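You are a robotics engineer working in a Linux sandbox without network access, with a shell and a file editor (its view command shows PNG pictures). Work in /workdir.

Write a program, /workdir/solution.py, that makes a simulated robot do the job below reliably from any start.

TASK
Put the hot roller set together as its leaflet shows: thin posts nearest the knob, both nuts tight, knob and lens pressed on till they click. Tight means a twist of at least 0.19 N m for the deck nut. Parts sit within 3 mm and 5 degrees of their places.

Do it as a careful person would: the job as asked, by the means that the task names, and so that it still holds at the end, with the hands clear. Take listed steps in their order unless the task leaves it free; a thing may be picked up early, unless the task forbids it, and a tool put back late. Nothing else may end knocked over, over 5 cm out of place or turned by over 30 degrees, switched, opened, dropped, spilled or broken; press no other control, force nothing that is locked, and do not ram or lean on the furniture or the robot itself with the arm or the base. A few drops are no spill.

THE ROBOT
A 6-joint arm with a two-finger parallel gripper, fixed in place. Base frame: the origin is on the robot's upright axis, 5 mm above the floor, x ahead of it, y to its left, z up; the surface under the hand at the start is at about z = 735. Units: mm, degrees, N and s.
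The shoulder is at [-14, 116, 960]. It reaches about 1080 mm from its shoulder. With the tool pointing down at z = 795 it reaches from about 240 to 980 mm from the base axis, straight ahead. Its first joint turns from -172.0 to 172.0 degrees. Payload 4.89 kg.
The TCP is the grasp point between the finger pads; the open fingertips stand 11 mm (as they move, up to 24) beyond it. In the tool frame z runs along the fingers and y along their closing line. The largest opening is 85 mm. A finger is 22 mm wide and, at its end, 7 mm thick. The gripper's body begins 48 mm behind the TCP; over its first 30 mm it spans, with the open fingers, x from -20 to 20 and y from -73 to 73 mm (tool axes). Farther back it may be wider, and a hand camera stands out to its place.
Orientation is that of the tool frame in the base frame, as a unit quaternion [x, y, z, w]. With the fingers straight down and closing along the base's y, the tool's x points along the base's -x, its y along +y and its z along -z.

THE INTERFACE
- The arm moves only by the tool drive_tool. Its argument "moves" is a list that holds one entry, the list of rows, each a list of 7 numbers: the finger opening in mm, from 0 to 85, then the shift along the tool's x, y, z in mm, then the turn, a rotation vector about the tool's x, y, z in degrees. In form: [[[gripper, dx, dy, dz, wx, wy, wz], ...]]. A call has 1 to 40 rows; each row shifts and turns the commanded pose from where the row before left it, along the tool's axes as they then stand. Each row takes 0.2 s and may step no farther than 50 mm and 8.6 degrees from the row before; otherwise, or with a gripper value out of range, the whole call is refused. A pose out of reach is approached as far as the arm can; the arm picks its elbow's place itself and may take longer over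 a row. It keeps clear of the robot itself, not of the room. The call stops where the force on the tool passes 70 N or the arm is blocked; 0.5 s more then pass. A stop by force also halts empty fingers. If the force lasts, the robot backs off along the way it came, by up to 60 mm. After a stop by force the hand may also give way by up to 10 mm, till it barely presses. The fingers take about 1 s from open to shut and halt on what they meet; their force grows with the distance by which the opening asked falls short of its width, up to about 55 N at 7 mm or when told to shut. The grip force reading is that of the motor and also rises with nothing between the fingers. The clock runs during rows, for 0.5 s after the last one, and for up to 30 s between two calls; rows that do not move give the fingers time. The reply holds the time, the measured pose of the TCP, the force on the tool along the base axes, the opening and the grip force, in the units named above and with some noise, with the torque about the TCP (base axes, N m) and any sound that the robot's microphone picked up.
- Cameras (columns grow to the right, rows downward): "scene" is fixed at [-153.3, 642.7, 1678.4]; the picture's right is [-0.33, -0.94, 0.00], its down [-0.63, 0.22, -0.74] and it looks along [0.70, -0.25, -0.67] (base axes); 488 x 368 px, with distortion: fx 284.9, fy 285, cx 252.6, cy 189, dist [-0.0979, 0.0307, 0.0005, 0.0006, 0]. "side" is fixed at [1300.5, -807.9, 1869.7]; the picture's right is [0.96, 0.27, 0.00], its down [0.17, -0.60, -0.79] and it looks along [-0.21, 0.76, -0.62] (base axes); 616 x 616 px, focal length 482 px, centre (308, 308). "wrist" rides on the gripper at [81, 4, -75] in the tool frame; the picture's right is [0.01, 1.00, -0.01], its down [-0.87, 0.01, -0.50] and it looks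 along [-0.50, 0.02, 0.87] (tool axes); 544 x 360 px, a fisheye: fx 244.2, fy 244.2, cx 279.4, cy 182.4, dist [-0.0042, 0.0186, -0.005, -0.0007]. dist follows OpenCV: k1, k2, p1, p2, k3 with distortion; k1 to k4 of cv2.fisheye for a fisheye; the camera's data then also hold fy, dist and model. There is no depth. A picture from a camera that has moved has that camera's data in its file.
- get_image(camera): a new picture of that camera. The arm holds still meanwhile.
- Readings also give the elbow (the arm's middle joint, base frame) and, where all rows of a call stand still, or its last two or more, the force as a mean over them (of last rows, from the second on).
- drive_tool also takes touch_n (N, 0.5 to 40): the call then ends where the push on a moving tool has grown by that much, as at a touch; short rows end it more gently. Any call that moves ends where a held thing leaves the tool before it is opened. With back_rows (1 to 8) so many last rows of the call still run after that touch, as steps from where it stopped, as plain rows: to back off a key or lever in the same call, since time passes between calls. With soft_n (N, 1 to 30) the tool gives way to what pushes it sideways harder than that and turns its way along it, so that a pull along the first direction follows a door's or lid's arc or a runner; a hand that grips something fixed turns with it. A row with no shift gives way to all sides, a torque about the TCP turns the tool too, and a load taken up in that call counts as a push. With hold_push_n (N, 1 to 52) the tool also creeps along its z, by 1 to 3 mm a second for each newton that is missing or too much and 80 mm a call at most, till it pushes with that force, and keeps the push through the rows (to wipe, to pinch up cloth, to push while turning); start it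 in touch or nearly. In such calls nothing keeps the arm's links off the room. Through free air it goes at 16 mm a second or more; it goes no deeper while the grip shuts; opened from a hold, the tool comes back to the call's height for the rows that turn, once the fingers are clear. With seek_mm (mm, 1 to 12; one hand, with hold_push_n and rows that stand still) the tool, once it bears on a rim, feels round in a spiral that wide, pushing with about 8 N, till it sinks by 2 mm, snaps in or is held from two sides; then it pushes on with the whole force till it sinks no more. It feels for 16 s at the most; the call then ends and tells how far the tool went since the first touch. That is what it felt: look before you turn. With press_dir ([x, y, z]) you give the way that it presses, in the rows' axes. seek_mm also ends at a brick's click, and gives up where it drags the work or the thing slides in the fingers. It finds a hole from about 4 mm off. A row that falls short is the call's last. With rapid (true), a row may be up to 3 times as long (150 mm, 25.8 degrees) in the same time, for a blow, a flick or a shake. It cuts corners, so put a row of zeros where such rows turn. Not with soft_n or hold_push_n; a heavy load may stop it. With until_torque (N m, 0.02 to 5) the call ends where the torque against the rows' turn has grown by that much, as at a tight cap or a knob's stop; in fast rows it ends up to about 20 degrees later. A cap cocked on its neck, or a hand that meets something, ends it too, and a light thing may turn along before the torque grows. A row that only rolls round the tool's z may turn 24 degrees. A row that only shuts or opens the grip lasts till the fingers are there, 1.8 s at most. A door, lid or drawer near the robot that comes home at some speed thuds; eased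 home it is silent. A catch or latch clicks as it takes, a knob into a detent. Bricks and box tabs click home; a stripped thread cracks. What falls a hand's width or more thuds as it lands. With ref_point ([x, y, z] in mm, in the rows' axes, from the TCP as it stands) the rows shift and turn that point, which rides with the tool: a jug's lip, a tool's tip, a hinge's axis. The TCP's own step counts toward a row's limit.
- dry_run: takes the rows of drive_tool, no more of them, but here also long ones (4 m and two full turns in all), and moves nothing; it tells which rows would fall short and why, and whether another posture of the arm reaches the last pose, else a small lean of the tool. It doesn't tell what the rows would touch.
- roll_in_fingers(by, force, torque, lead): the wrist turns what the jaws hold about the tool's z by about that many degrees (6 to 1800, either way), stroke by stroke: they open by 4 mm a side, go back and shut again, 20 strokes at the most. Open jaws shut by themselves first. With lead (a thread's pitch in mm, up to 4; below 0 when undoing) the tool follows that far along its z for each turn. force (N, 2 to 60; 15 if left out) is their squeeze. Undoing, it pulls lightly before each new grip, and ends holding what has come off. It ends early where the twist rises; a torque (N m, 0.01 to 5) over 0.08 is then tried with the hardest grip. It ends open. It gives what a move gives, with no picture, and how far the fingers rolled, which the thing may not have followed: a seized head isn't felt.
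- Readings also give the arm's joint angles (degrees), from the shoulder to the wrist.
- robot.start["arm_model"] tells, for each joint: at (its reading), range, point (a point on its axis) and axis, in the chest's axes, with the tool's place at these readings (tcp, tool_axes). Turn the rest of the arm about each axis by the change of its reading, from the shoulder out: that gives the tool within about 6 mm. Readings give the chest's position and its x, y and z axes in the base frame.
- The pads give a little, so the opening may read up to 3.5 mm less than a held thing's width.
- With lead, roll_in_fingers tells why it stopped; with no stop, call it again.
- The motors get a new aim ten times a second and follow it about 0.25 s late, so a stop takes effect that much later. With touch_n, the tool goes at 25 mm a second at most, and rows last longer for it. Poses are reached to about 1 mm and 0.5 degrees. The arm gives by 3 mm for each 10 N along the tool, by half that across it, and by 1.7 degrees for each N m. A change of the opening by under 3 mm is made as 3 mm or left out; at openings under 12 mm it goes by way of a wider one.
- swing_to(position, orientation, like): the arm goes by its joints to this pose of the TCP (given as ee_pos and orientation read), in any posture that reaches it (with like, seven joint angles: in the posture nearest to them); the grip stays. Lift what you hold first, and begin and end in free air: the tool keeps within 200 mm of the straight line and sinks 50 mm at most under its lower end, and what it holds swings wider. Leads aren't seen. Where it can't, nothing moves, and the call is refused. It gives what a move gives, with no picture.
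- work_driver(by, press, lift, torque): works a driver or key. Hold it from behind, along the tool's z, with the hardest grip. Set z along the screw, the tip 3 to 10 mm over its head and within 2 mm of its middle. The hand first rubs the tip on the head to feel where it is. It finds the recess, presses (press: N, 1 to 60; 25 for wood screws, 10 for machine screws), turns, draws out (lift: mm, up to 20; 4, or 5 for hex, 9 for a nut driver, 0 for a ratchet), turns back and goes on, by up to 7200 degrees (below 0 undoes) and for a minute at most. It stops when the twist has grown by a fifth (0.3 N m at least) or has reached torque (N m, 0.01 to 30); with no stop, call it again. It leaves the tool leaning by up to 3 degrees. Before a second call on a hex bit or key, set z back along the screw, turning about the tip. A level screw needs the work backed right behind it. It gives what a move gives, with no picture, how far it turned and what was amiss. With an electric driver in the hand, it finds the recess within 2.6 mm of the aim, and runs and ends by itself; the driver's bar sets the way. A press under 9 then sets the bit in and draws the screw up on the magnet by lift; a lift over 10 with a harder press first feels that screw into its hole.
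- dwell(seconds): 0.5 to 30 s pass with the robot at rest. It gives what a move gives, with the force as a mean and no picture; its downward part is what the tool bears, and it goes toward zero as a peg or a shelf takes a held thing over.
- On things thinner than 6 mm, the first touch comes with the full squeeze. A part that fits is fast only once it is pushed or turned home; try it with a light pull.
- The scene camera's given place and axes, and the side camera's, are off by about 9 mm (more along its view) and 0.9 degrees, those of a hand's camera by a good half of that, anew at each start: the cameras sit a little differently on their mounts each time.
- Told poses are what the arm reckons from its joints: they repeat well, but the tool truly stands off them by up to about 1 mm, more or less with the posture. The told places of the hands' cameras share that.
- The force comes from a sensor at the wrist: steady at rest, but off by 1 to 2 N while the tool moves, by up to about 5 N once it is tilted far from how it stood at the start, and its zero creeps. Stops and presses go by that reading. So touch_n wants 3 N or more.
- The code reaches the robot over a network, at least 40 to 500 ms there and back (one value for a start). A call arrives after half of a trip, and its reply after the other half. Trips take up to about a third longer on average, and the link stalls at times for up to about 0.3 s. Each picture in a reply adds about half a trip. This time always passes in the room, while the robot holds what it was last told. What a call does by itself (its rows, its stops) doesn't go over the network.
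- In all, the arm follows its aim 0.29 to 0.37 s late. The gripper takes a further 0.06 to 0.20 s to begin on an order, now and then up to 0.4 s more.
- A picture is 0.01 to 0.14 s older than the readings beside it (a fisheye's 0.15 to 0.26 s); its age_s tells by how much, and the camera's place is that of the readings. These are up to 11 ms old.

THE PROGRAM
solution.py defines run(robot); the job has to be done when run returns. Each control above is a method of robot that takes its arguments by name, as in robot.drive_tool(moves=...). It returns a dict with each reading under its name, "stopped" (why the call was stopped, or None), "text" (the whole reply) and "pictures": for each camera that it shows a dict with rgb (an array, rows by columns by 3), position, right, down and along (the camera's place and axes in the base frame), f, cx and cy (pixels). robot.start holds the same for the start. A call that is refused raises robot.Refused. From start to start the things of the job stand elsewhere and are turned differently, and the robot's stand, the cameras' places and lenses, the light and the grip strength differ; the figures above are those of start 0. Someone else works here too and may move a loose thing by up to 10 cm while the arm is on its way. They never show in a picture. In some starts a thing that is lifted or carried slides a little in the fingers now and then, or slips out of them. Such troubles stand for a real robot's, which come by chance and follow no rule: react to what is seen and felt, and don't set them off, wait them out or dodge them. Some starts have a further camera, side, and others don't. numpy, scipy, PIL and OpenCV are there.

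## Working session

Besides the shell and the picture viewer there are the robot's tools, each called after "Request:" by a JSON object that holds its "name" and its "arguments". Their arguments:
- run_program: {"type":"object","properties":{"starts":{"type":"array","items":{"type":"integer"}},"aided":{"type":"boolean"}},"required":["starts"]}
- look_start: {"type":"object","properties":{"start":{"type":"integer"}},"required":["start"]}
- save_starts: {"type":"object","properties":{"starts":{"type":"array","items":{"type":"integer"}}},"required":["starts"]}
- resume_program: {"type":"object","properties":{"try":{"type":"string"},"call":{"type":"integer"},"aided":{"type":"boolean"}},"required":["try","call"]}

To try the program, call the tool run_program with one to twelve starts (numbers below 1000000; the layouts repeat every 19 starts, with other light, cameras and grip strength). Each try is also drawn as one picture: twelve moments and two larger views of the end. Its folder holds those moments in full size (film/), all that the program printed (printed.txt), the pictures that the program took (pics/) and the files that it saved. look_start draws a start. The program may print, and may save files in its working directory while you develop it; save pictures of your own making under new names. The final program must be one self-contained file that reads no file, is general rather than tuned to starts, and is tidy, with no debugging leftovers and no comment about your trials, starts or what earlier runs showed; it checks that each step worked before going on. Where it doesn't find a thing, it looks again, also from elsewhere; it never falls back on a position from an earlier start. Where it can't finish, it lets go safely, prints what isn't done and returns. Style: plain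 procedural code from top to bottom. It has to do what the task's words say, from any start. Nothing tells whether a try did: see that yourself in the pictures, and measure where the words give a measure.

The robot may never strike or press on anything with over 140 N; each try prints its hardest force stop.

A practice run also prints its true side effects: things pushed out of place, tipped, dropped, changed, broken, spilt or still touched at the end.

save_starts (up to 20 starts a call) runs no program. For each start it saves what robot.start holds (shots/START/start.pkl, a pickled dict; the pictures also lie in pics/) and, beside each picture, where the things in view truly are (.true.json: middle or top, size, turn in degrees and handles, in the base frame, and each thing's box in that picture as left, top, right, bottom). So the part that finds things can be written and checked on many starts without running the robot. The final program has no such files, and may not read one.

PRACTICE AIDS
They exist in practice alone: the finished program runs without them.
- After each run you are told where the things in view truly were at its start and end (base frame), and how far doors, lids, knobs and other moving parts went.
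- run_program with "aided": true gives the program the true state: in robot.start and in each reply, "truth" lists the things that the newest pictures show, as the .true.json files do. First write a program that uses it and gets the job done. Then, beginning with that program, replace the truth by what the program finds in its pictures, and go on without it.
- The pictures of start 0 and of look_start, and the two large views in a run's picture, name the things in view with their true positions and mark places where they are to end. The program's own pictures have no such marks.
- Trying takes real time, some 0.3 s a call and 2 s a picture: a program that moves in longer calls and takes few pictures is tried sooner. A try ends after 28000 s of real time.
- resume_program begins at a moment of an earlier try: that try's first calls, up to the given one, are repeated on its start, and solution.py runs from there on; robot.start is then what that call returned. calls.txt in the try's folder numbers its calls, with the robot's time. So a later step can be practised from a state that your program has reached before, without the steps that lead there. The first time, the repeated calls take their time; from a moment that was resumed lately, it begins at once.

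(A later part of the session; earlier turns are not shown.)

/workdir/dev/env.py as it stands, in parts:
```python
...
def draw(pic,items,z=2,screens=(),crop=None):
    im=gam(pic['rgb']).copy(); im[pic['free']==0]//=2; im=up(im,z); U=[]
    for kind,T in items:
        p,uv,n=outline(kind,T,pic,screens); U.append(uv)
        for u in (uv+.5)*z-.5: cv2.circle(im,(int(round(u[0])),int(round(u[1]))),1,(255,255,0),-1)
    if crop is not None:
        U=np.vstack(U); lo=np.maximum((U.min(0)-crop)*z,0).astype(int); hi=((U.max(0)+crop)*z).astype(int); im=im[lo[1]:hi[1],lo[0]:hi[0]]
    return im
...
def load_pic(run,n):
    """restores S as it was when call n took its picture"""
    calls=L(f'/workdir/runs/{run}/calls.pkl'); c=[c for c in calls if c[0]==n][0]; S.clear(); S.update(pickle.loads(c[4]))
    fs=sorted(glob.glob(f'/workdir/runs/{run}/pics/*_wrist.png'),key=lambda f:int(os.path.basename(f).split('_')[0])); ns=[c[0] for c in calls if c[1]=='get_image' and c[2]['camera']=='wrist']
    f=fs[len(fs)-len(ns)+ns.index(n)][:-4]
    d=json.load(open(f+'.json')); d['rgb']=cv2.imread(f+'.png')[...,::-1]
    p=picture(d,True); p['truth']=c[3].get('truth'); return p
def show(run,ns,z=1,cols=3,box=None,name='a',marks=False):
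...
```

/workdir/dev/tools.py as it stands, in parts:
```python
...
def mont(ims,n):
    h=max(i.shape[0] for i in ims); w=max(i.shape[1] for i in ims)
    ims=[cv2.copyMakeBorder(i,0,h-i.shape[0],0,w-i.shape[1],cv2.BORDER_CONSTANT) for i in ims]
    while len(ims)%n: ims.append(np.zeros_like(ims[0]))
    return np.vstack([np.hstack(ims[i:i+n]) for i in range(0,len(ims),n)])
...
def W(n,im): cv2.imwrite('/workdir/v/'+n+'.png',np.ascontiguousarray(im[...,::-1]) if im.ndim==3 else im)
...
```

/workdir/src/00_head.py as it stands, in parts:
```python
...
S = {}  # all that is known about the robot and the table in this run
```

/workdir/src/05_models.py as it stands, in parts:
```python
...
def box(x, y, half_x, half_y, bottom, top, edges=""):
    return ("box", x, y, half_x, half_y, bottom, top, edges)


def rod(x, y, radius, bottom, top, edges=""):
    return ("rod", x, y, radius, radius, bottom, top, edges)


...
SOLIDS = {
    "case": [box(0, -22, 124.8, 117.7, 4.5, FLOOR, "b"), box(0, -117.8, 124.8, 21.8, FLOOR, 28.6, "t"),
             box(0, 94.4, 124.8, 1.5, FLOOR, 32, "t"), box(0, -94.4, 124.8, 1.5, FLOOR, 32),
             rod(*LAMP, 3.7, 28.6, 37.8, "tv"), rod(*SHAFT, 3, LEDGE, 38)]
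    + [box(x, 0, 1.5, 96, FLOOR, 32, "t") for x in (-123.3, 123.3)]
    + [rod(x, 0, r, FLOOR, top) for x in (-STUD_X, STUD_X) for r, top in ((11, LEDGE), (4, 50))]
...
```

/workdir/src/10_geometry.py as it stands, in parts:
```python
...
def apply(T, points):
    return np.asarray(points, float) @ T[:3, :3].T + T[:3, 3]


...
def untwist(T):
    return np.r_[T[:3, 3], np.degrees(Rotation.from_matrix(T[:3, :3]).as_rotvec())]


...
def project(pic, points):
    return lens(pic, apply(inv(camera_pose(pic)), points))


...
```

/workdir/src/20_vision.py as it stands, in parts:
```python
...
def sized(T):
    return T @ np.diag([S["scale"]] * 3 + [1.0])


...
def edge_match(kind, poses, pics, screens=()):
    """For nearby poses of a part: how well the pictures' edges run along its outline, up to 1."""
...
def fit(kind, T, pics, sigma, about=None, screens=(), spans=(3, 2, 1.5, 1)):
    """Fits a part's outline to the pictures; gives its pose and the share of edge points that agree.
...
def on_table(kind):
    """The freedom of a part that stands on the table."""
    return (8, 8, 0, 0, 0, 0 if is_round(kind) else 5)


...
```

```bash
cd /workdir && cat dev/build.py dev/debug.py dev/env.py dev/lg.sh
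```

```text
"""build.py [final] [extra.py ...] [checkpoint.pkl]"""
import sys,glob,re,base64,zlib
a=sys.argv[1:]
s=''.join(open(f).read() for f in sorted(glob.glob('/workdir/src/*.py')))
if 'final' in a:
    s=''.join(l for l in s.splitlines(True) if not l.rstrip().endswith('#D'))
else:
    for f in a:
        if f.endswith('.py'): s+='\n\n'+open(f).read()
        if f.endswith('.pkl'): s+='\nRESUME=%r\n'%base64.b64encode(zlib.compress(open(f,'rb').read())).decode()
        if ':' in f:
            import pickle; run,n=f.split(':'); st=pickle.loads([c for c in pickle.load(open(f'/workdir/runs/{run}/calls.pkl','rb')) if c[0]==int(n)][0][4])
            st['clutter']=pickle.load(open(glob.glob(f'/workdir/runs/{run}/ck_*.pkl')[0],'rb'))[1]['clutter']
            s+='\nRESUME=%r\n'%base64.b64encode(zlib.compress(pickle.dumps((int(n),st)))).decode()
    s+=open('/workdir/dev/debug.py').read()
compile(s,'solution.py','exec'); open('/workdir/solution.py','w').write(s); print(len(s.splitlines()),'lines')


# ---- development only
import pickle, time, base64, types, traceback, zlib
np.set_printoptions(suppress=True, precision=2, linewidth=220)
DBG = dict(n=0, truth={}, clock=0.0, out=open("log.txt", "w"), calls=[])
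NAMES = {'roller case': 'case', 'roller deck': 'deck', 'roller lid': 'lid', 'deck nut': 'nut'}

def log(*a):
    print(f"[{DBG['n']} {DBG['clock']:.0f}s]", *[round(float(x), 3) if isinstance(x, (float, np.floating)) else x for x in a], file=DBG["out"], flush=True)

def keep_truth(r):
    if r.get("truth") is not None and r.get("pictures"):
        t = r["truth"]; t = t["things"] if isinstance(t, dict) else t
        DBG["truth"] = [dict(x, kind=NAMES.get(x['name'], x['name'].replace('hot ', '').replace('post ', ''))) for x in t]

def off(kind, T):
    top = max(s[6] for s in SOLIDS[kind]); c = apply(sized(T), (0, -22 if kind == "case" else 0, top / 2))
    ts = [t for t in DBG["truth"] if t["kind"] == kind and "centre" in t]
    if not ts: return ""
    t = min(ts, key=lambda t: np.linalg.norm(c - t["centre"]))
    return f"ERR{c - t['centre']}" + ("" if is_round(kind) else " %.1f" % wrap(yaw_of(T) - t["yaw"], {'deck': 360, 'case': 360, 'lid': 90}.get(kind, 180))) + f" truetilt {t['tilt']}"

class Spy:
    def __init__(self, robot): self.r = robot; self.start = robot.start; self.Refused = robot.Refused; keep_truth(robot.start)
    def __getattr__(self, name):
        def call(**kw):
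            DBG["n"] += 1
            r = getattr(self.r, name)(**kw); keep_truth(r); DBG["clock"] = r.get("clock", DBG["clock"])
            DBG["calls"].append((DBG["n"], name, kw, {k: v for k, v in r.items() if k != "pictures"}, state() if name == "get_image" else None))
            opts = {k: v for k, v in kw.items() if k not in ("moves", "camera")}
            extra = [l for l in r["text"].split("\n") if l.split(":")[0] not in ("clock", "ee_pos", "orientation", "contact_force", "moment", "opening", "grip_force", "joint angles", "elbow", "chest position", "chest axes", "mean force", "joints allow a turn about the tool's z of")]
            if name != "get_image" and (opts or r["stopped"] or "sound" in r["text"] or "heard" in r["text"]):
                log("   >", name, opts, "F", r.get("mean force", r.get("contact_force")), "M", r.get("moment"), "open", r.get("opening"), " | ".join(extra)[:420])
            return r
        return call

def state():
    return pickle.dumps({k: v for k, v in S.items() if k not in ("robot", "clutter", "pics")})

def checkpoint(tag):
    pickle.dump((DBG["n"], {k: v for k, v in S.items() if k not in ("robot", "pics")}), open(f"ck_{tag}.pkl", "wb")); log("CHECKPOINT", tag)

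real_run = run
def run(robot):
    spy = Spy(robot); t0 = time.process_time()
    try:
        if "RESUME" in globals():
            DBG["n"], st = pickle.loads(zlib.decompress(base64.b64decode(RESUME))); S.update(st, robot=spy); resumed()
        else:
            real_run(spy)
    except Exception:
        log(traceback.format_exc()); print(traceback.format_exc()[-600:])
    log("cpu", time.process_time() - t0)
    pickle.dump(DBG["calls"], open("calls.pkl", "wb"))
import sys,glob,pickle,json,types,time,os
sys.path.insert(0,'/workdir/dev')
from tools import mont,W,L,up,gam
for f in sorted(glob.glob('/workdir/src/*.py')): exec(compile(open(f).read(),f,'exec'))
np.set_printoptions(suppress=True,precision=2,linewidth=200)
NAMES={'roller case':'case','roller deck':'deck','roller lid':'lid','deck nut':'nut'}
def truth(s):
    T={}
    for c in ['scene','wrist','side']:
        for t in json.load(open(f'/workdir/shots/{s%19}/pics/000_{c}.true.json'))['things']: T[(t['name'],tuple(t['centre']))]=dict(t,kind=NAMES.get(t['name'],t['name'].replace('hot ','').replace('post ','')))
    return list(T.values())
def load_survey(s):
    d=L(f'/workdir/shots/{s}/start.pkl'); S.clear()
    S.update(robot=types.SimpleNamespace(start=d),mount_error=np.eye(4),scale=1.0,table=ROUGH_TABLE_Z); read_arm_model(d['arm_model'])
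    pics=[]
    for o in L(f'/workdir/runs/005_start{s}/survey.pkl'):
        S['tool']=o['tool']; S['opening']=o['opening']; pics.append(picture(o['data'],True))
    return pics
def draw(pic,items,z=2,screens=(),crop=None):
    im=gam(pic['rgb']).copy(); im[pic['free']==0]//=2; im=up(im,z); U=[]
    for kind,T in items:
        p,uv,n=outline(kind,T,pic,screens); U.append(uv)
        for u in (uv+.5)*z-.5: cv2.circle(im,(int(round(u[0])),int(round(u[1]))),1,(255,255,0),-1)
    if crop is not None:
        U=np.vstack(U); lo=np.maximum((U.min(0)-crop)*z,0).astype(int); hi=((U.max(0)+crop)*z).astype(int); im=im[lo[1]:hi[1],lo[0]:hi[0]]
    return im
def log(*a): print(*[round(float(x),3) if isinstance(x,(float,np.floating)) else x for x in a])
def off(k,T): return ''
def checkpoint(t): pass
def load_pic(run,n):
    """restores S as it was when call n took its picture"""
    calls=L(f'/workdir/runs/{run}/calls.pkl'); c=[c for c in calls if c[0]==n][0]; S.clear(); S.update(pickle.loads(c[4]))
    fs=sorted(glob.glob(f'/workdir/runs/{run}/pics/*_wrist.png'),key=lambda f:int(os.path.basename(f).split('_')[0])); ns=[c[0] for c in calls if c[1]=='get_image' and c[2]['camera']=='wrist']
    f=fs[len(fs)-len(ns)+ns.index(n)][:-4]
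    d=json.load(open(f+'.json')); d['rgb']=cv2.imread(f+'.png')[...,::-1]
    p=picture(d,True); p['truth']=c[3].get('truth'); return p
def show(run,ns,z=1,cols=3,box=None,name='a',marks=False):
    ims=[]
    for n in ns:
        p=load_pic(run,n); im=up(gam(p['rgb']),z)
        if marks:
            if S['held'] is not None: S['held']['pose']=p['tool']@S['in_hand']
            im=draw(p,[(q['kind'],q['pose']) for q in S['parts'] if gap(q['pose'],p['tool'])<250],z)
        if box: im=im[int(box[1]*z):int(box[3]*z),int(box[0]*z):int(box[2]*z)].copy()
        cv2.putText(im,str(n),(4,16),0,0.6,(255,255,0),2); ims.append(im)
    W(name,mont(ims,cols))
def first_pics(run,count=11):
    ns=[c[0] for c in L(f'/workdir/runs/{run}/calls.pkl') if c[1]=='get_image'][:count]
    pics=[load_pic(run,n) for n in ns]; S.update(scale=1.0,mount_error=np.eye(4),table=ROUGH_TABLE_Z); return pics
#!/bin/bash
sed -e 's/: the force on the tool changed by as much as was asked; the commanded pose now lies on the row.s line, as far along as the tool got/ TOUCH/' -e "s/; the commanded pose is now the measured one//" -e "s/it sank and bears again, or is held from two sides/SANK/" -e "s/the tool went since the first touch/went/" -e "s/  */ /g" -e 's/array(//g' -e 's/np.float64//g' -e 's/np.int64//g' -e 's/drive_tool //' /workdir/runs/$1/log.txt
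```

```bash
cd /workdir && cat dev/tools.py && bash dev/lg.sh 010_start4 | sed -n '1,400p' | grep -v '>' | cut -c1-170 | sed -n '18,140p'
```

```text
from base import *
def mont(ims,n):
    h=max(i.shape[0] for i in ims); w=max(i.shape[1] for i in ims)
    ims=[cv2.copyMakeBorder(i,0,h-i.shape[0],0,w-i.shape[1],cv2.BORDER_CONSTANT) for i in ims]
    while len(ims)%n: ims.append(np.zeros_like(ims[0]))
    return np.vstack([np.hstack(ims[i:i+n]) for i in range(0,len(ims),n)])
def L(f): return pickle.load(open(f,'rb'))
def W(n,im): cv2.imwrite('/workdir/v/'+n+'.png',np.ascontiguousarray(im[...,::-1]) if im.ndim==3 else im)
def up(im,s): return cv2.resize(im,None,fx=s,fy=s,interpolation=cv2.INTER_CUBIC)
def rect(p,c,a,b,w,h,res):
    X,Y=np.meshgrid(np.arange(-w/2,w/2,res),np.arange(-h/2,h/2,res))
    P=np.asarray(c,float)+X[...,None]*np.asarray(a)+Y[...,None]*np.asarray(b)
    uv=project(p,P).astype(np.float32)
    return cv2.remap(p['rgb'],uv[...,0],uv[...,1],cv2.INTER_CUBIC)
def fix(p,x):
    q=dict(p); A=cam_axes(p); q['position']=p['position']+x[:3]@A
    q['right'],q['down'],q['along']=Rot.from_rotvec(x[3:6],degrees=True).as_matrix().T@A
    return q
def gam(im,g=0.7): return (255*(im/255.)**g).astype(np.uint8)
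def grid(im,w,h,res,step=10):
    im=im.copy()
    for x in np.arange(-(w//2//step)*step,w/2,step):
        X=int(round((x+w/2)/res)); cv2.line(im,(X,0),(X,8),(255,255,0),1); cv2.putText(im,str(int(x)),(X-10,20),0,0.33,(255,255,0))
        for y in np.arange(-(h//2//step)*step,h/2,step):
            Y=int(round((y+h/2)/res)); im[Y:Y+1,X:X+1]=(0,255,255); cv2.putText(im,str(int(-y)),(0,Y+3),0,0.33,(255,255,0))
    return im
[23 42s] stock nut [451.21 225.47] 0.0 0.59 ERR[-0.79 -0.53 0.78] truetilt 0
[23 42s] stock lid [903.77 314.69] 85.1 0.5 ERR[-1.23 -1.31 1.5 ] 0.1 truetilt 0
[23 42s] CHECKPOINT survey
[23 42s] plan thin heater 5.475 ([ 0. , 0. , 56.77, 127.28, 127.28, 0. ]), ((10.057974832295894), 14, (7.347880794884119e-16)), (0, -54.0, 14.0, (180)))
[25 60s] relocate thin heater 0.69 [-0.52 0.23 0. 0. 0. -0.05] ERR[-0.03 -1.23 1.42] 0.2 truetilt 0
[28 67s] gripped 9.9 10.058 [-0.42 -0.11 -0.39 -0.21 -0.35 0.06]
[30 69s] held thin heater 0.73 [ 0.16 0.01 -0.63 0.09 -0.16 0.11] tilt 0.38 ERR[ 0.09 -0.96 1.23] 0.2 truetilt 0
[32 72s] held thin heater 0.75 [ 0.02 0.05 0.27 -0.04 -0.21 0.14] tilt 0.55 ERR[-0.08 -0.12 1.32] -0.3 truetilt 0
[32 72s] case 0.93 [-0.13 -0.04 0. 0. 0. 0.05] ERR[-0.52 -0.44 1.38] -0.1 truetilt 0
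[34 74s] held thin heater 0.77 [-0. 0.01 -0.17 -0.03 0.02 -0.11] tilt 0.28 ERR[-0.85 -0.54 1.73] 0.2 truetilt 0
[34 74s] case 0.7 [-0.13 -0.36 0. 0. 0. 0.04] ERR[-0.87 -0.3 1.38] -0.1 truetilt 0
[36 77s] touch [-0.25 -0.37 0.54 0.12 0.23 -0.24]
[36 77s] SET thin heater True
[40 83s] case 0.86 [ 0.21 0.25 0. 0. 0. -0.09] ERR[-0.64 -0.49 1.38] -0.2 truetilt 0
[40 83s] CHECK thin heater 0.85 [-0.1 0.32 0.57 0.13 -0.03 -0.17] ERR[-0.74 -0.15 1.5 ] -0.2 truetilt 0
[40 83s] plan medium heater 5.692 ([ 0. , 0. , 56.76, 127.28, 127.28, 0. ]), ((14.081164765214254), 14, (7.347880794884119e-16)), (0, 0.0, 14.0, (180)))
[42 85s] relocate medium heater 0.69 [-0.38 -0.18 0. 0. 0. -0.1 ] ERR[ 0.22 -0.87 1.42] -0.4 truetilt 0
[45 92s] gripped 14.1 14.081 [-0.11 -0.42 -0.2 -0.03 -0.23 0.12]
[47 94s] held medium heater 0.78 [ 0.38 -0.26 -0.56 0.1 -0.06 0.07] tilt 0.12 ERR[-0.36 -0.42 1.57] -0.4 truetilt 0
[49 97s] held medium heater 0.74 [ 0.1 -0.01 0.06 0.06 -0.23 0.05] tilt 0.34 ERR[-0.82 -0.64 0.84] -0.1 truetilt 0
[49 97s] case 0.93 [0.34 0.22 0. 0. 0. 0.04] ERR[-0.45 -0.86 1.38] -0.1 truetilt 0
[51 99s] held medium heater 0.79 [-0.05 0.01 -0.18 -0.02 0.13 -0.01] tilt 0.31 ERR[-0.27 -0.43 1.91] -0.1 truetilt 1
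[51 99s] case 0.91 [-0.36 -0.18 0. 0. 0. 0.01] ERR[-0.6 -0.5 1.38] -0.1 truetilt 0
[53 102s] touch [-0.68 -0.27 0.49 -0.04 0.17 -0.01]
[53 102s] SET medium heater True
[57 108s] case 0.9 [-0.02 -0.06 0. 0. 0. -0.07] ERR[-0.66 -0.44 1.38] -0.2 truetilt 0
[57 108s] CHECK medium heater 0.874 [-0.38 0.11 0.78 0.18 -0.11 0.24] ERR[-0.59 -0.05 1.5 ] -0.2 truetilt 0
[57 108s] plan thick heater 5.428 ([ 0. , 0. , 56.68, 127.28, 127.28, 0. ]), ((18.10435469813261), 14, (7.347880794884119e-16)), (0, 54.0, 14.0, (180)))
[59 111s] relocate thick heater 0.71 [-0.02 0.05 0. 0. 0. 0.1 ] ERR[-0.31 -0.27 1.42] -0.1 truetilt 0
[62 117s] gripped 18.0 18.104 [-0. -0.13 -0.38 0.11 0.12 -0.27]
[64 119s] held thick heater 0.72 [ 0.16 -0.1 -0.23 0.1 -0.05 0.01] tilt 0.1 ERR[-0.43 0.24 0.96] -0.2 truetilt 0
[66 122s] held thick heater 0.74 [-0.07 0.08 0.29 0.05 0.09 0.12] tilt 0.24 ERR[-0.94 -0.34 1.07] -0.6 truetilt 0
[66 122s] case 0.88 [-0.17 -0.25 0. 0. 0. -0.02] ERR[-0.9 -0.24 1.38] -0.2 truetilt 0
[68 124s] held thick heater 0.75 [ 0.23 -0.01 -0.32 0.05 -0.3 -0.1 ] tilt 0.43 ERR[-0.84 -0.51 1.54] 0.1 truetilt 0
[68 124s] case 0.85 [0.08 0.17 0. 0. 0. 0.02] ERR[-0.74 -0.33 1.38] -0.2 truetilt 0
[70 127s] touch [ 0.36 0.11 0.59 0.08 -0.02 -0.12]
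[70 127s] SET thick heater True
[74 133s] case 0.92 [-0.02 0.08 0. 0. 0. 0.05] ERR[-0.65 -0.34 1.38] -0.1 truetilt 0
[74 133s] CHECK thick heater 0.904 [ 0.18 0.67 1.03 0.42 0.04 -0.14] ERR[-0.41 -0.86 1.5 ] -0.1 truetilt 0
[74 133s] plan deck 10.044 ([-27.16, 0. , 27.02, 0. , 180. , 0. ]), ((56.324659060857016), 14, 0.0), (0, 0, 28.0, (0)))
[76 136s] relocate deck 0.89 [-0.3 0.48 0. 0. 0. 0.05] ERR[-0.95 -0.65 1.3 ] 0.2 truetilt 0
[79 143s] gripped 56.4 56.325 [-0.08 0.76 -0.45 -0.02 -0.36 0.14]
[81 145s] held deck 0.8 [-0.19 0.63 -0.16 -0.07 -0.07 0.16] tilt 0.19 ERR[-0.22 -0.57 1.73] 0.1 truetilt 0
[83 150s] held deck 0.82 [ 0.02 0.14 -0.02 0.06 -0.05 -0.02] tilt 0.17 ERR[-0.47 0.03 1.26] -0.0 truetilt 0
[83 150s] case 0.0 [ 0. 0. 0. 0. 0. -0.] ERR[-0.65 -0.34 1.38] -0.1 truetilt 0
[85 152s] held deck 0.84 [-0. 0.04 0.02 0.05 0.01 0. ] tilt 0.37 ERR[-0.38 -0.07 1.24] -0.0 truetilt 0
[85 152s] case 0.0 [-0. 0. 0. 0. 0. 0.] ERR[-0.65 -0.34 1.38] -0.1 truetilt 0
[87 158s] touch [ 0.15 0.99 0.47 -0.13 -0.16 0.16]
[87 158s] SET deck True
[91 163s] case 0.98 [ 0.2 0.11 0. 0. 0. -0.02] ERR[-0.55 -0.54 1.38] -0.2 truetilt 0
[91 163s] CHECK deck 0.992 [-0.24 0.68 0.55 -0.27 -0.12 0.11] ERR[-0.48 -0.15 1.46] -0.2 truetilt 0
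[91 163s] plan nut 9.267 ([ 0. , 0. , 30.02, 23.49, -178.46, -0. ]), ((27.156532047198915), 12, 0.0), (-104.0, 0, 32.0, (150)))
[93 168s] relocate nut 0.79 [0.08 0.78 0. 0. 0. 0. ] ERR[313.45 154.24 0.78] truetilt 0
[96 174s] gripped 27.3 27.157 [ 0.25 0.03 0.36 0.03 -0.23 0.18]
[98 176s] held nut 0.79 [-0.03 -0.01 -0.23 0. 0.05 -0. ] tilt 0.05 ERR[313.1 154.38 117.56] truetilt 0
[100 179s] held nut 0.63 [-0.25 -0.02 -0.04 -0. 0.52 0. ] tilt 0.47 ERR[ 360.36 -121.04 116.11] truetilt 0
[100 179s] case 0.98 [-0.24 -0.11 0. 0. 0. -0. ] ERR[-0.64 -0.29 1.38] -0.2 truetilt 0
[102 181s] held nut 0.6 [-0.03 -0.04 -0. -0. 0.14 0.01] tilt 0.28 ERR[ 359.91 -120.21 60.17] truetilt 0
[102 181s] case 0.99 [0.04 0.04 0. 0. 0. 0.01] ERR[-0.6 -0.34 1.38] -0.1 truetilt 0
[104 185s] touch [ 0.04 0.19 7.49 0.26 -0.12 -0.05]
[104 185s] SET nut True
[104 185s] arc 145.0 2.637 86.797
[151 299s] torque 0.24
[152 300s] torque 0.29
[153 301s] torque 0.32
[154 302s] torque 0.29
[155 303s] torque 0.37
[155 303s] tight 0.37 -0.058
[155 303s] TIGHTEN 0.37
[159 308s] case 0.99 [ 0.05 0.09 0. 0. 0. -0.03] ERR[-0.51 -0.39 1.38] -0.2 truetilt 0
[159 308s] CHECK nut 0.952 [-0.07 -0.04 -0.07 -0.42 -0.16 0. ] ERR[ 360.18 -120.68 32.97] truetilt 0
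[159 308s] plan nut 9.117 ([ 0. , 0. , 30.02, 23.49, -178.46, -0. ]), ((27.156532047198915), 12, 0.0), (104.0, 0, 32.0, (0)))
[161 314s] relocate nut 0.78 [-0.12 -0. 0. 0. 0. 0. ] ERR[-0.91 -0.53 0.78] truetilt 0
[164 320s] gripped 26.4 27.157 [ 0.02 -0.48 -0.74 -0.01 0.11 0.18]
[166 322s] held nut 0.7 [-0.17 -0.23 -0.23 0.02 0.02 0. ] tilt 0.06 ERR[-0.72 -0.52 0.85] truetilt 0
[168 326s] held nut 0.45 [-0.12 -0.05 0.13 0. 0.4 0. ] tilt 0.21 ERR[ 0.11 -0.09 1. ] truetilt 0
[168 326s] case 0.95 [0.21 0.32 0. 0. 0. 0.01] ERR[-0.21 -0.62 1.38] -0.2 truetilt 0
[170 328s] held nut 0.47 [-0.17 -0.03 0.1 0.01 0.13 0. ] tilt 0.34 ERR[-0.02 -0.4 0.8 ] truetilt 0
[170 328s] case 0.93 [-0.14 -0.23 0. 0. 0. -0. ] ERR[-0.43 -0.47 1.38] -0.2 truetilt 0
[172 331s] touch [ 0.16 0.02 7.31 -0.21 -0.26 0.06]
[172 331s] SET nut True
[172 331s] arc 150.0 2.421 61.181
[216 444s] torque 0.18
[217 445s] torque 0.19
[218 446s] torque 0.23
[219 447s] torque 0.31
[220 448s] torque 0.27
[221 450s] torque 0.31
[222 451s] torque 0.42
[222 451s] tight 0.42 0.017
[222 451s] TIGHTEN 0.42
[226 456s] case 0.98 [0.33 0.01 0. 0. 0. 0. ] ERR[-0.45 -0.79 1.38] -0.2 truetilt 0
[226 456s] CHECK nut 0.786 [ 0.03 -0.14 -0.02 -0.02 0.07 0. ] ERR[ 0.01 -0.73 0.97] truetilt 0
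[226 456s] plan large roller 6.038 ([ 0. , 0. , 57.63, 46.59, 173.87, 0. ]), ((34.19711442980604), 12, 0.0), (-54.0, 54.0, 32.0, (90)))
[228 461s] relocate large roller 0.7 [-0.19 0.04 0. 0. 0. 0. ] ERR[-0.89 -0.09 1.4 ] truetilt 0
[231 467s] gripped 33.9 34.197 [0.28 0.06 0.46 0.28 0.16 0.02]
[233 469s] held large roller 0.65 [ 0.22 0.01 -0.64 -0. -0.19 -0. ] tilt 0.24 ERR[-0.41 -0.4 1.61] truetilt 0
[235 472s] held large roller 0.57 [ 1.75 -0.17 -0.24 -0. -4.69 0. ] tilt 4.83 ERR[-0.56 -0.99 2.09] truetilt 0
[235 472s] case 0.98 [-0.27 0.17 0. 0. 0. 0.01] ERR[-0.26 -0.54 1.38] -0.2 truetilt 0
[237 473s] held large roller 0.64 [ 0.46 -0.05 -0.56 -0.03 -0.22 -0.15] tilt 0.51 ERR[ 0.16 -0.66 2.65] truetilt 5
[237 473s] case 0.99 [-0.47 0.12 0. 0. 0. 0.06] ERR[-0.11 -0.11 1.38] -0.1 truetilt 0
[239 477s] touch [ 0.9 -0.16 27.93 -0.15 -0.28 0.05]
[241 479s] pushed [ 0.3 0.14 25.54 -0.02 -0.2 0.04]
[243 486s] sought [-1.93 0.75 2.75 -0.5 0.27 0.07]
[245 488s] held large roller 0.64 [ 1.06 0.09 -0.15 -0.01 -3.46 0. ] tilt 3.49 ERR[-0.47 -0.63 3.12] truetilt 1
[245 488s] case 1.0 [ 0.24 -0.1 0. 0. 0. -0.02] ERR[-0.22 -0.33 1.38] -0.1 truetilt 0
[247 492s] touch [ 0.49 -0.09 25.13 -0.15 -0.38 0.11]
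[249 494s] pushed [ 0.12 -0.01 21.44 -0.04 -0.41 0.1 ]
[251 499s] sought [-1.07 0. 3.35 -0.5 0.17 0.04]
[253 501s] held large roller 0.67 [ 0.74 0.05 -0.19 0.01 -2.27 0.1 ] tilt 2.01 ERR[-0.24 -0.15 3.02] truetilt 2
[253 501s] case 1.0 [-0.17 0.12 0. 0. 0. 0.01] ERR[-0.09 -0.18 1.38] -0.1 truetilt 0
[255 505s] touch [ 0.78 -0.41 24.18 0.13 -0.19 -0.07]
[257 508s] pushed [ 0.98 -0.24 21.87 0.1 -0.31 -0.04]
[259 513s] sought [ 0.86 -0.37 3.62 -0.29 -1.04 0.07]
[261 515s] held large roller 0.68 [ 0.44 0.01 -0.15 0. -1.1 0.02] tilt 1.22 ERR[ 0.01 -0.92 2.88] truetilt 3
[261 515s] case 1.0 [ 0.43 -0.02 0. 0. 0. -0.02] ERR[-0.14 -0.59 1.38] -0.1 truetilt 0
[263 519s] touch [ 0.57 0.12 23. -0.21 -0.25 0.07]
[265 521s] pushed [ 0.63 0.22 20.6 -0.32 -0.22 0.08]
[267 527s] sought [-0.18 0.76 3.8 -0.21 -0.25 0.07]
[267 527s] SET large roller False
[271 532s] case 1.0 [-0.05 0.02 0. 0. 0. 0.01] ERR[-0.12 -0.55 1.38] -0.1 truetilt 0
[271 532s] CHECK large roller 0.718 [-0.7 0.26 1.69 -0.67 -0.79 -0. ] ERR[ 1.02 -1.87 0.59] truetilt 0
[271 532s] plan large roller 6.169 ([ 0. , 0. , 57.63, 46.59, 173.87, 0. ]), ((34.19711442980604), 12, 0.0), (0.0, 54.0, 32.0, (75)))
```

View /workdir/start0/pics/000_scene.png

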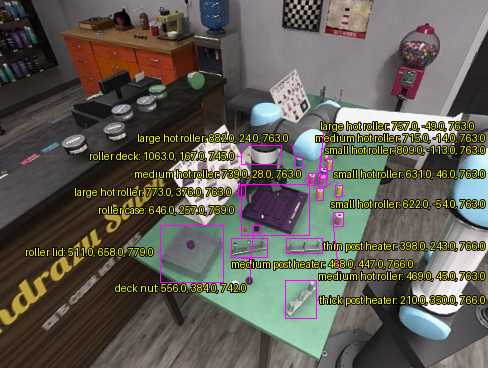

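```bash
cd /workdir && cat > /tmp/a.py <<'E'
exec(open('/workdir/dev/env.py').read())
show('010_start4',[233,235,237],z=4,cols=3,box=(220,130,340,290),name='a')
show('010_start4',[547,552,556,562],z=1.5,cols=2,name='b')
E
python3 /tmp/a.py
```

```text
(no output)
```

View /workdir/v/a.png

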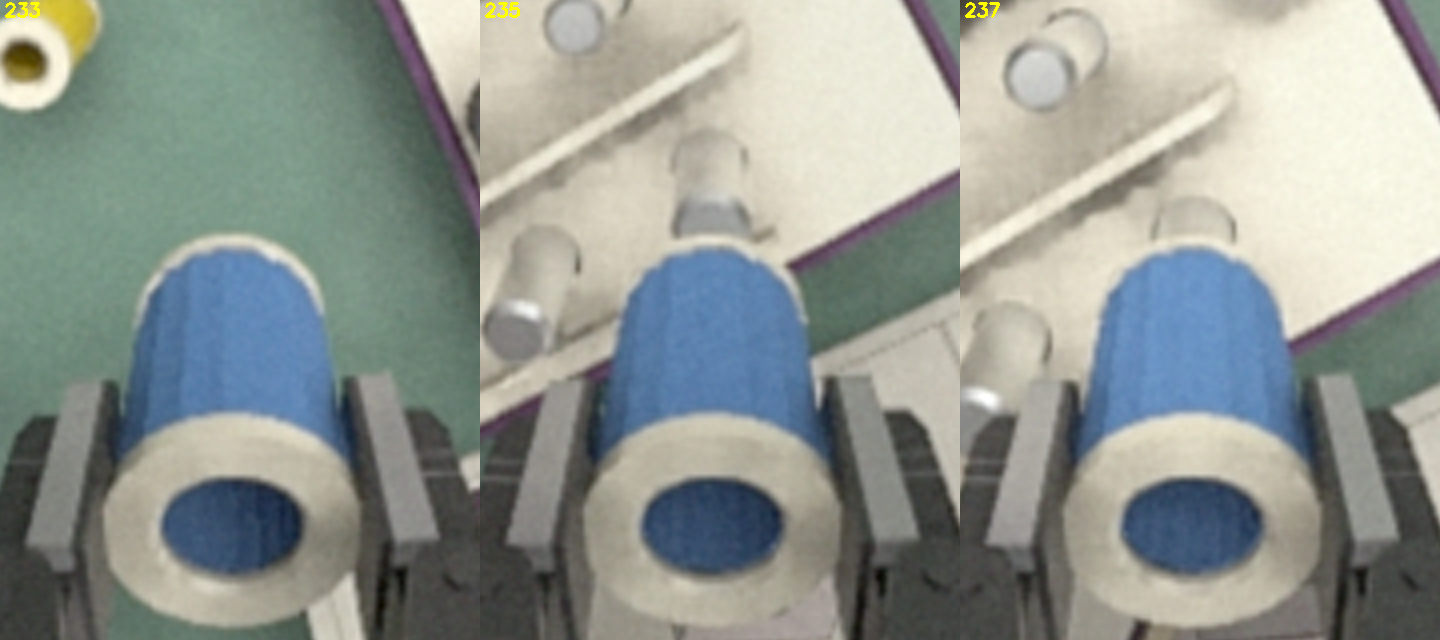

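View /workdir/v/b.png

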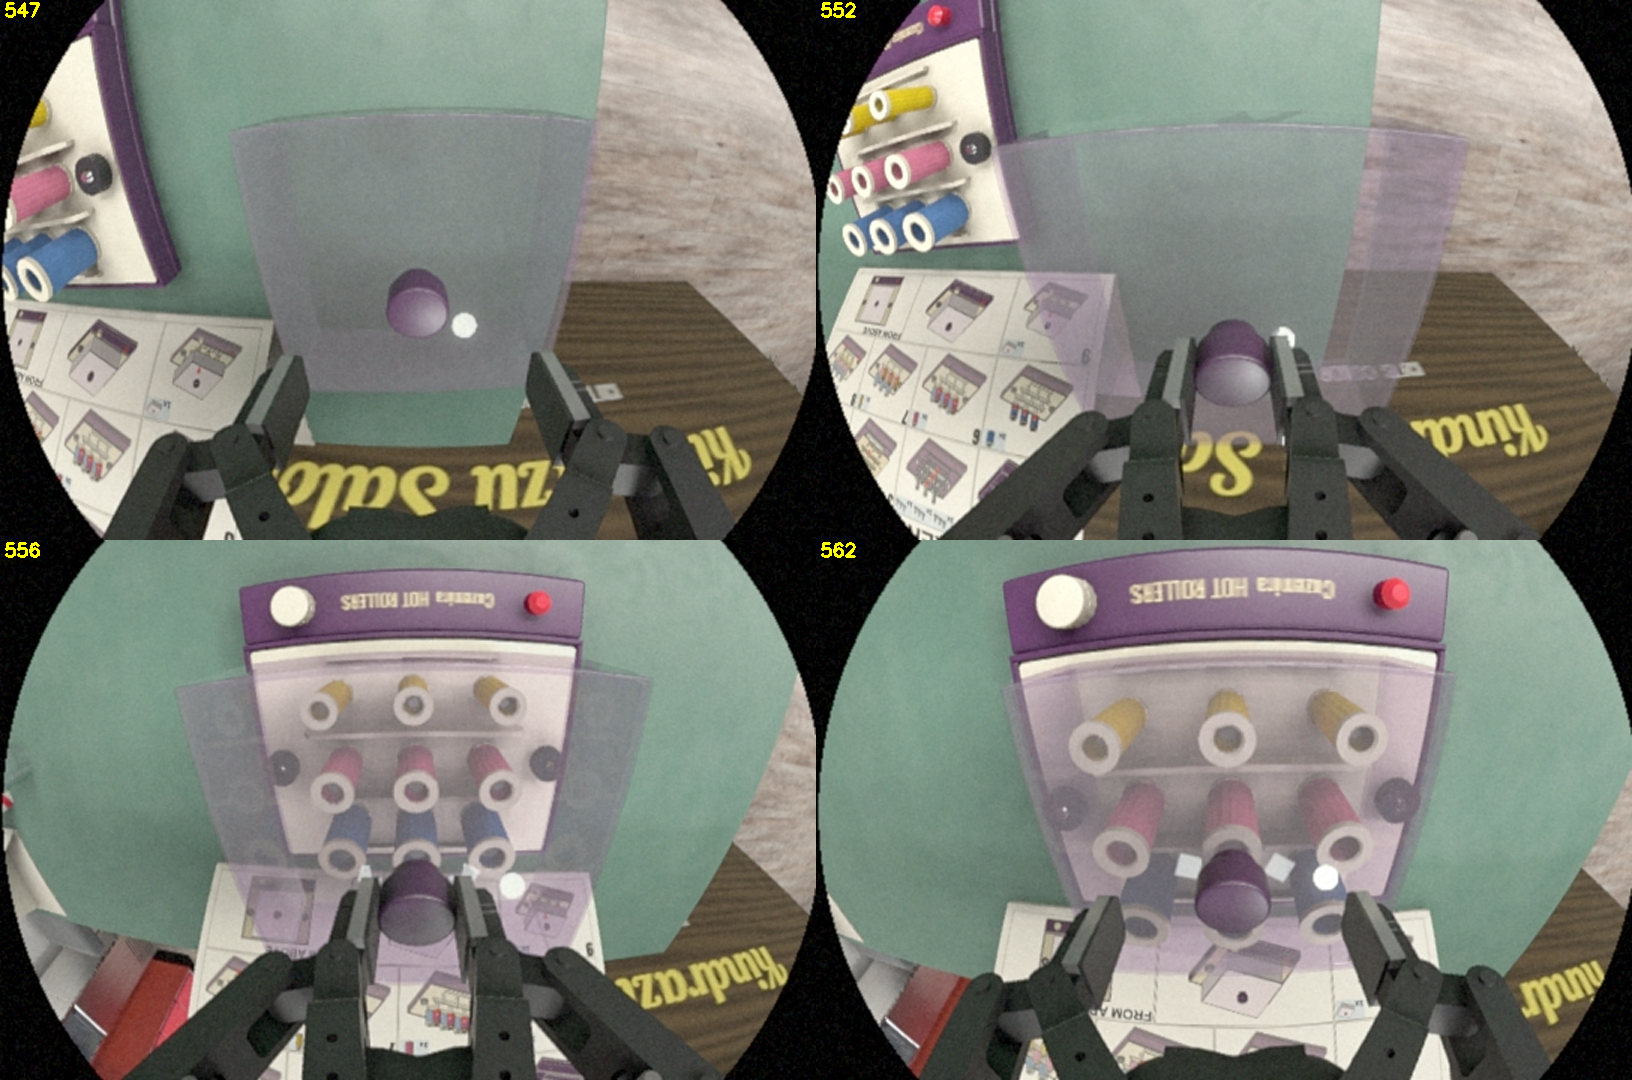

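```bash
cd /workdir && for r in 010_start4 010_start7; do bash dev/lg.sh $r | grep -E 'lid' | cut -c1-200; done; bash dev/lg.sh 010_start4 | grep -A1 gripped | grep roller | cut -c1-120;  bash dev/lg.sh 010_start7 | grep -A1 gripped | grep roller | cut -c1-120
```

```text
[23 42s] stock lid [903.77 314.69] 85.1 0.5 ERR[-1.23 -1.31 1.5 ] 0.1 truetilt 0
[545 1078s] plan lid 11.261 ([ 0. , 1.93, 100.22, 123.13, 123.13, -8.61]), ((28.56464852372034), 12, 5.666666666666666), (0, 0, 32.0, (180)))
[547 1082s] relocate lid 0.29 [ 1.26 -0.74 0. 0. 0. 0.05] ERR[-0.38 -0.12 1.5 ] 0.2 truetilt 0
[552 1090s] held lid 0.39 [-0.01 -0.42 3.6 0.19 -0.27 -0.38] tilt 0.25 ERR[-0.55 -0.33 -2.99] 0.5 truetilt 0
[554 1094s] held lid 0.66 [-0.15 -0.19 0.28 0.03 0.09 0.19] tilt 0.08 ERR[-1.15 -0.05 -2.99] 0.4 truetilt 0
[556 1095s] held lid 0.63 [ 0.19 -0.03 -0.3 0.03 -0.21 -0. ] tilt 0.31 ERR[-1.23 0.08 -2.48] -0.1 truetilt 0
[558 1102s] SET lid True
[562 1106s] CHECK lid 0.684 [ 0.27 -0.74 -3.86 -0.02 0.33 -0.17] ERR[-0.83 -1.03 0.69] -0.2 truetilt 0
[23 45s] stock lid [452.62 826.24] 50.8 0.57 ERR[-0.38 -0.76 -0.32] -0.2 truetilt 0
[502 1058s] plan lid 11.082 ([ -1.92, 0. , 102.03, 0. , 172. , 0. ]), ((29.17922201209703), 12, 5.666666666666666), (0, 0, 32.0, (90)))
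[504 1062s] relocate lid 0.31 [1.99 1.04 0. 0. 0. 0.18] ERR[ 0.07 1.44 -0.32] -0.0 truetilt 0
[509 1071s] held lid 0.63 [ 2.15 -0.14 3.42 0.09 0.08 0.16] tilt 0.08 ERR[-0.54 -0.26 -3.69] -0.1 truetilt 0
[511 1078s] held lid 0.21 [ 4.94 -0.07 0.17 -0.04 -1.88 0.71] tilt 2.17 ERR[-3.62 -0.31 3.33] -0.8 truetilt 0
[513 1080s] held lid 0.29 [-0.73 0.01 1.18 -0.05 -0.69 -0.01] tilt 0.9 ERR[-2.43 -0.17 2.06] -0.8 truetilt 2
[521 1103s] held lid 0.4 [-1.73 0.85 2.65 -0.56 0.28 1.39] tilt 1.06 ERR[-3.9 0.77 -0.82] -1.7 truetilt 1
[527 1117s] SET lid True
[531 1123s] CHECK lid 0.366 [-0.97 1.18 0.43 2.45 0.28 -0.09] ERR[-2.06 2.08 -0.44] 1.5 truetilt 0
[233 469s] held large roller 0.65 [ 0.22 0.01 -0.64 -0. -0.19 -0. ] tilt 0.24 ERR[-0.41 -0.4 1.61] truetilt 0
[278 545s] held large roller 0.64 [ 0.01 -0.46 -0.36 0.12 -0.17 0.02] tilt 0.22 ERR[-1.24 0.18 0.96] truetilt 0
[323 632s] held large roller 0.65 [ 0.1 0.32 -0.67 -0.05 0.08 -0.01] tilt 0.01 ERR[-0.58 0.37 1.47] truetilt 0
[344 684s] held medium roller 0.64 [-0.77 0.15 0.3 -0.01 -2.59 -0.01] tilt 2.57 ERR[ 1.82 -0.94 0.56] truetilt 0
[365 736s] held medium roller 0.68 [ 0.03 0.25 -0.57 -0.06 -0.08 -0.01] tilt 0.19 ERR[-0.6 0.2 1.36] truetilt 0
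[386 777s] held medium roller 0.63 [ 0.18 0.02 -0.47 -0.01 -0.39 -0. ] tilt 0.44 ERR[-0.63 0.05 0.81] truetilt 0
[431 859s] held small roller 0.66 [-0.71 0.01 0.75 0.04 -2.91 0.05] tilt 2.96 ERR[ 1.83 -1.65 0.5 ] truetilt 0
[452 896s] held small roller 0.58 [-0.35 0.52 0.68 -0.08 -3.14 -0.11] tilt 3.17 ERR[ 0.62 -2.07 0.63] truetilt 0
[473 947s] held small roller 0.58 [-0.05 0.3 -0.2 -0.08 -0.02 0.01] tilt 0.13 ERR[-0.6 -0. 1.1] truetilt 0
[242 505s] held large roller 0.61 [ 0.24 0.27 -0.64 -0. -0.07 -0.02] tilt 0.19 ERR[-0.46 0.16 0.39] truetilt 0
[263 540s] held large roller 0.64 [-0.12 0.14 -0.58 -0.04 0.07 0.01] tilt 0.09 ERR[-0.56 -0.04 0.43] truetilt 0
[284 579s] held large roller 0.65 [ 0. 0.24 -0.81 -0.05 0.1 0.01] tilt 0.13 ERR[-0.6 0.98 0.54] truetilt 0
[305 621s] held medium roller 0.64 [ 0.06 0.2 -0.41 -0.05 0.1 -0. ] tilt 0.1 ERR[-0.93 0.64 0.19] truetilt 0
[326 665s] held medium roller 0.66 [ 0.01 -0.11 -0.88 0.03 -0.17 0.01] tilt 0.16 ERR[-1.05 0.43 0.65] truetilt 0
[371 799s] held medium roller 0.61 [ 0.43 -0.11 -0.77 0.03 -0.22 0. ] tilt 0.22 ERR[-0.8 0.21 0.79] truetilt 0
[392 835s] held small roller 0.61 [ 0.25 0.18 -0. -0.04 0.47 -0.01] tilt 0.46 ERR[-1.02 0.48 -0.06] truetilt 0
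[413 874s] held small roller 0.63 [-0.18 -0.14 -0.18 -0. 0.25 0. ] tilt 0.24 ERR[-0.66 0.87 -0.43] truetilt 0
[434 928s] held small roller 0.6 [-0.12 -0.23 -0.35 0.02 0.04 -0.02] tilt 0.07 ERR[-0.09 0.56 -0.02] truetilt 0
```

```bash
cd /workdir && cat > /tmp/a.py <<'E'
exec(open('/workdir/dev/env.py').read())
from scipy.optimize import minimize
# lid: held pictures, in-hand pose from the grip; free per picture: x,y,yaw small
def ctx(run,n):
    p=load_pic(run,n); return p,dict(S)
data=[]
for run,n,held in [('010_start4',547,0),('010_start4',552,1),('010_start7',504,0),('010_start7',509,1),('010_start4',562,0)]:
    p,st=ctx(run,n); part=[q for q in S['parts'] if q['kind']=='lid'][0]
    T=p['tool']@S['in_hand'] if held else part['pose']
    data.append([p,st,T]); print(run,n,S['scale'],T[2,3]-S['table'], [ (t['size'],t['centre']) for t in (p['truth']['things'] if isinstance(p['truth'],dict) else p['truth']) if 'lid' in t['name']], T[:3,3])
def score(solids,adj=None):
    SOLIDS['lid']=solids; out=[]
    for p,st,T in data:
        S.clear(); S.update(st); out.append(edge_match('lid',[T],[p])[0])
    return np.array(out)
for top in np.arange(62,73,1.0):
    row=[]
    for half in (85,85.5,86,86.5,87):
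        SOLIDS['lid']=[box(0,0,half,half,0,top,'t')]; sc=[]
        for p,st,T in data:
            S.clear(); S.update(st); T2,a=fit('lid',T,[p],(1,1,0,0,0,.5)); sc.append(edge_match('lid',[T2],[p])[0])
        row.append(np.mean(sc))
    print(top,np.array(row))
for z in np.arange(62,76,1.0): print('kb',z,[score([rod(0,0,r,z,92,'b')]).mean().round(2) for r in(13,13.5,14,14.5)])
for z in np.arange(86,96,1.0): print('kt',z,[score([rod(0,0,r,70,z,'t')]).mean().round(2) for r in(12,13,13.5,14,14.5)], [score([rod(0,0,r,70,z,'c')]).mean().round(2) for r in(12,13,13.5,14,14.5)])
print([score([rod(0,0,r,70,90,'v')]).mean().round(2) for r in(13,13.5,14,14.5)])
E
python3 /tmp/a.py
```

```text
010_start4 547 1.0057974832295895 0.0 [([174.0, 174.0, 93.0], [905.0, 316.0, 791.0])] [903.77 314.69 746.24]
010_start4 552 1.0057974832295895 116.0565269548573 [([174.0, 174.0, 93.0], [905.0, 315.0, 908.0])] [903.68 315.44 862.29]
010_start7 504 1.027437394792149 0.0 [([177.0, 177.0, 95.0], [453.0, 827.0, 783.0])] [452.62 826.24 735.42]
010_start7 509 1.027437394792149 118.3060406867371 [([177.0, 177.0, 95.0], [452.0, 827.0, 901.0])] [452.45 828.26 853.73]
010_start4 562 1.0057974832295895 32.18551946334685 [([174.0, 174.0, 93.0], [805.0, 2.0, 824.0])] [803.89   1.07 778.42]
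62.0 [0.19 0.23 0.3  0.3  0.29]
63.0 [0.26 0.33 0.34 0.34 0.4 ]
64.0 [0.37 0.35 0.37 0.45 0.49]
65.0 [0.37 0.41 0.47 0.5  0.51]
66.0 [0.44 0.49 0.52 0.5  0.45]
67.0 [0.5  0.5  0.49 0.41 0.33]
68.0 [0.49 0.44 0.35 0.3  0.27]
69.0 [0.38 0.31 0.29 0.28 0.23]
70.0 [0.29 0.24 0.22 0.2  0.14]
71.0 [0.22 0.2  0.14 0.07 0.03]
72.0 [0.17 0.11 0.05 0.03 0.02]
kb 62.0 [np.float64(-0.0), np.float64(-0.0), np.float64(0.01), np.float64(0.01)]
kb 63.0 [np.float64(0.03), np.float64(0.0), np.float64(0.0), np.float64(-0.0)]
kb 64.0 [np.float64(0.05), np.float64(0.02), np.float64(0.01), np.float64(-0.01)]
kb 65.0 [np.float64(0.07), np.float64(0.05), np.float64(0.02), np.float64(-0.01)]
kb 66.0 [np.float64(0.1), np.float64(0.05), np.float64(0.04), np.float64(0.03)]
kb 67.0 [np.float64(0.13), np.float64(0.09), np.float64(0.06), np.float64(0.04)]
kb 68.0 [np.float64(0.16), np.float64(0.14), np.float64(0.1), np.float64(0.06)]
kb 69.0 [np.float64(0.22), np.float64(0.18), np.float64(0.11), np.float64(0.09)]
kb 70.0 [np.float64(0.28), np.float64(0.23), np.float64(0.18), np.float64(0.12)]
kb 71.0 [np.float64(0.34), np.float64(0.28), np.float64(0.26), np.float64(0.18)]
kb 72.0 [np.float64(0.37), np.float64(0.32), np.float64(0.3), np.float64(0.24)]
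kb 73.0 [np.float64(0.36), np.float64(0.36), np.float64(0.33), np.float64(0.27)]
kb 74.0 [np.float64(0.34), np.float64(0.36), np.float64(0.35), np.float64(0.32)]
kb 75.0 [np.float64(0.3), np.float64(0.34), np.float64(0.34), np.float64(0.33)]
kt 86.0 [np.float64(0.01), np.float64(0.05), np.float64(0.05), np.float64(0.06), np.float64(0.07)] [np.float64(0.2), np.float64(0.14), np.float64(0.13), np.float64(0.1), np.float64(0.08)]
kt 87.0 [np.float64(0.03), np.float64(0.06), np.float64(0.05), np.float64(0.04), np.float64(0.07)] [np.float64(0.26), np.float64(0.2), np.float64(0.14), np.float64(0.13), np.float64(0.13)]
kt 88.0 [np.float64(0.02), np.float64(0.07), np.float64(0.05), np.float64(0.08), np.float64(0.1)] [np.float64(0.25), np.float64(0.25), np.float64(0.22), np.float64(0.18), np.float64(0.15)]
kt 89.0 [np.float64(0.04), np.float64(0.08), np.float64(0.09), np.float64(0.15), np.float64(0.18)] [np.float64(0.25), np.float64(0.24), np.float64(0.25), np.float64(0.23), np.float64(0.21)]
kt 90.0 [np.float64(0.05), np.float64(0.14), np.float64(0.19), np.float64(0.22), np.float64(0.26)] [np.float64(0.22), np.float64(0.31), np.float64(0.28), np.float64(0.23), np.float64(0.22)]
kt 91.0 [np.float64(0.08), np.float64(0.21), np.float64(0.25), np.float64(0.28), np.float64(0.3)] [np.float64(0.16), np.float64(0.26), np.float64(0.3), np.float64(0.3), np.float64(0.24)]
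kt 92.0 [np.float64(0.16), np.float64(0.25), np.float64(0.27), np.float64(0.29), np.float64(0.29)] [np.float64(0.12), np.float64(0.2), np.float64(0.22), np.float64(0.27), np.float64(0.29)]
kt 93.0 [np.float64(0.21), np.float64(0.26), np.float64(0.27), np.float64(0.27), np.float64(0.24)] [np.float64(0.08), np.float64(0.15), np.float64(0.18), np.float64(0.2), np.float64(0.22)]
kt 94.0 [np.float64(0.24), np.float64(0.25), np.float64(0.23), np.float64(0.24), np.float64(0.21)] [np.float64(0.02), np.float64(0.11), np.float64(0.16), np.float64(0.16), np.float64(0.18)]
kt 95.0 [np.float64(0.24), np.float64(0.22), np.float64(0.21), np.float64(0.16), np.float64(0.13)] [np.float64(0.0), np.float64(0.08), np.float64(0.14), np.float64(0.13), np.float64(0.15)]
[np.float64(0.26), np.float64(0.24), np.float64(0.22), np.float64(0.2)]
```

```bash
cd /workdir && cat > /tmp/a.py <<'E'
exec(open('/workdir/dev/env.py').read())
SOLIDS['lid']=[box(0,0,86.2,86.2,0,66,'bt'),rod(0,0,9,66,73),rod(0,0,13.3,73,80,'b'),rod(0,0,14,80,91.3,'tcv')]
ims=[];ims2=[]
for run,n,held in [('010_start4',547,0),('010_start4',552,1),('010_start4',556,1),('010_start7',504,0),('010_start7',509,1),('010_start7',511,1),('010_start4',562,0)]:
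    p=load_pic(run,n); part=[q for q in S['parts'] if q['kind']=='lid'][0]
    if n in(552,509): ih=S['in_hand']
    T=p['tool']@ih if held else part['pose']
    T2,a=fit('lid',T,[p],(2,.5,2,.3,3,2),about=p['tool'],spans=(5,3,2,1.5,1)) if held else fit('lid',T,[p],on_table('lid'))
    print(n,a,edge_match('lid',[T2],[p]),untwist(inv(T)@T2))
    u=project(p,apply(sized(T2),(0,0,85))).astype(int)
    ims.append(draw(p,[('lid',T2)],4)[(u[1]-45)*4:(u[1]+45)*4,(u[0]-45)*4:(u[0]+45)*4])
W('a',mont(ims,4))
E
python3 /tmp/a.py
```

```text
547 0.7313432835820896 [0.49] [ 1.03 -1.02  0.    0.    0.    0.09]
552 0.47333333333333333 [0.3] [-0.81 -1.15  0.1  -0.23  0.24  0.39]
556 0.82 [0.52] [-1.03 -1.14  0.4  -0.27  0.32  0.24]
504 0.5544554455445545 [0.53] [ 1.62  1.3   0.    0.    0.   -0.07]
509 0.7861635220125787 [0.49] [-1.57 -0.27  0.11 -0.08  0.16 -0.17]
511 0.2922077922077922 [0.18] [-1.17  0.11  1.2   0.01 -0.5   0.01]
562 0.7098445595854922 [0.48] [ 0.19 -1.03 -0.    0.    0.   -0.12]
```

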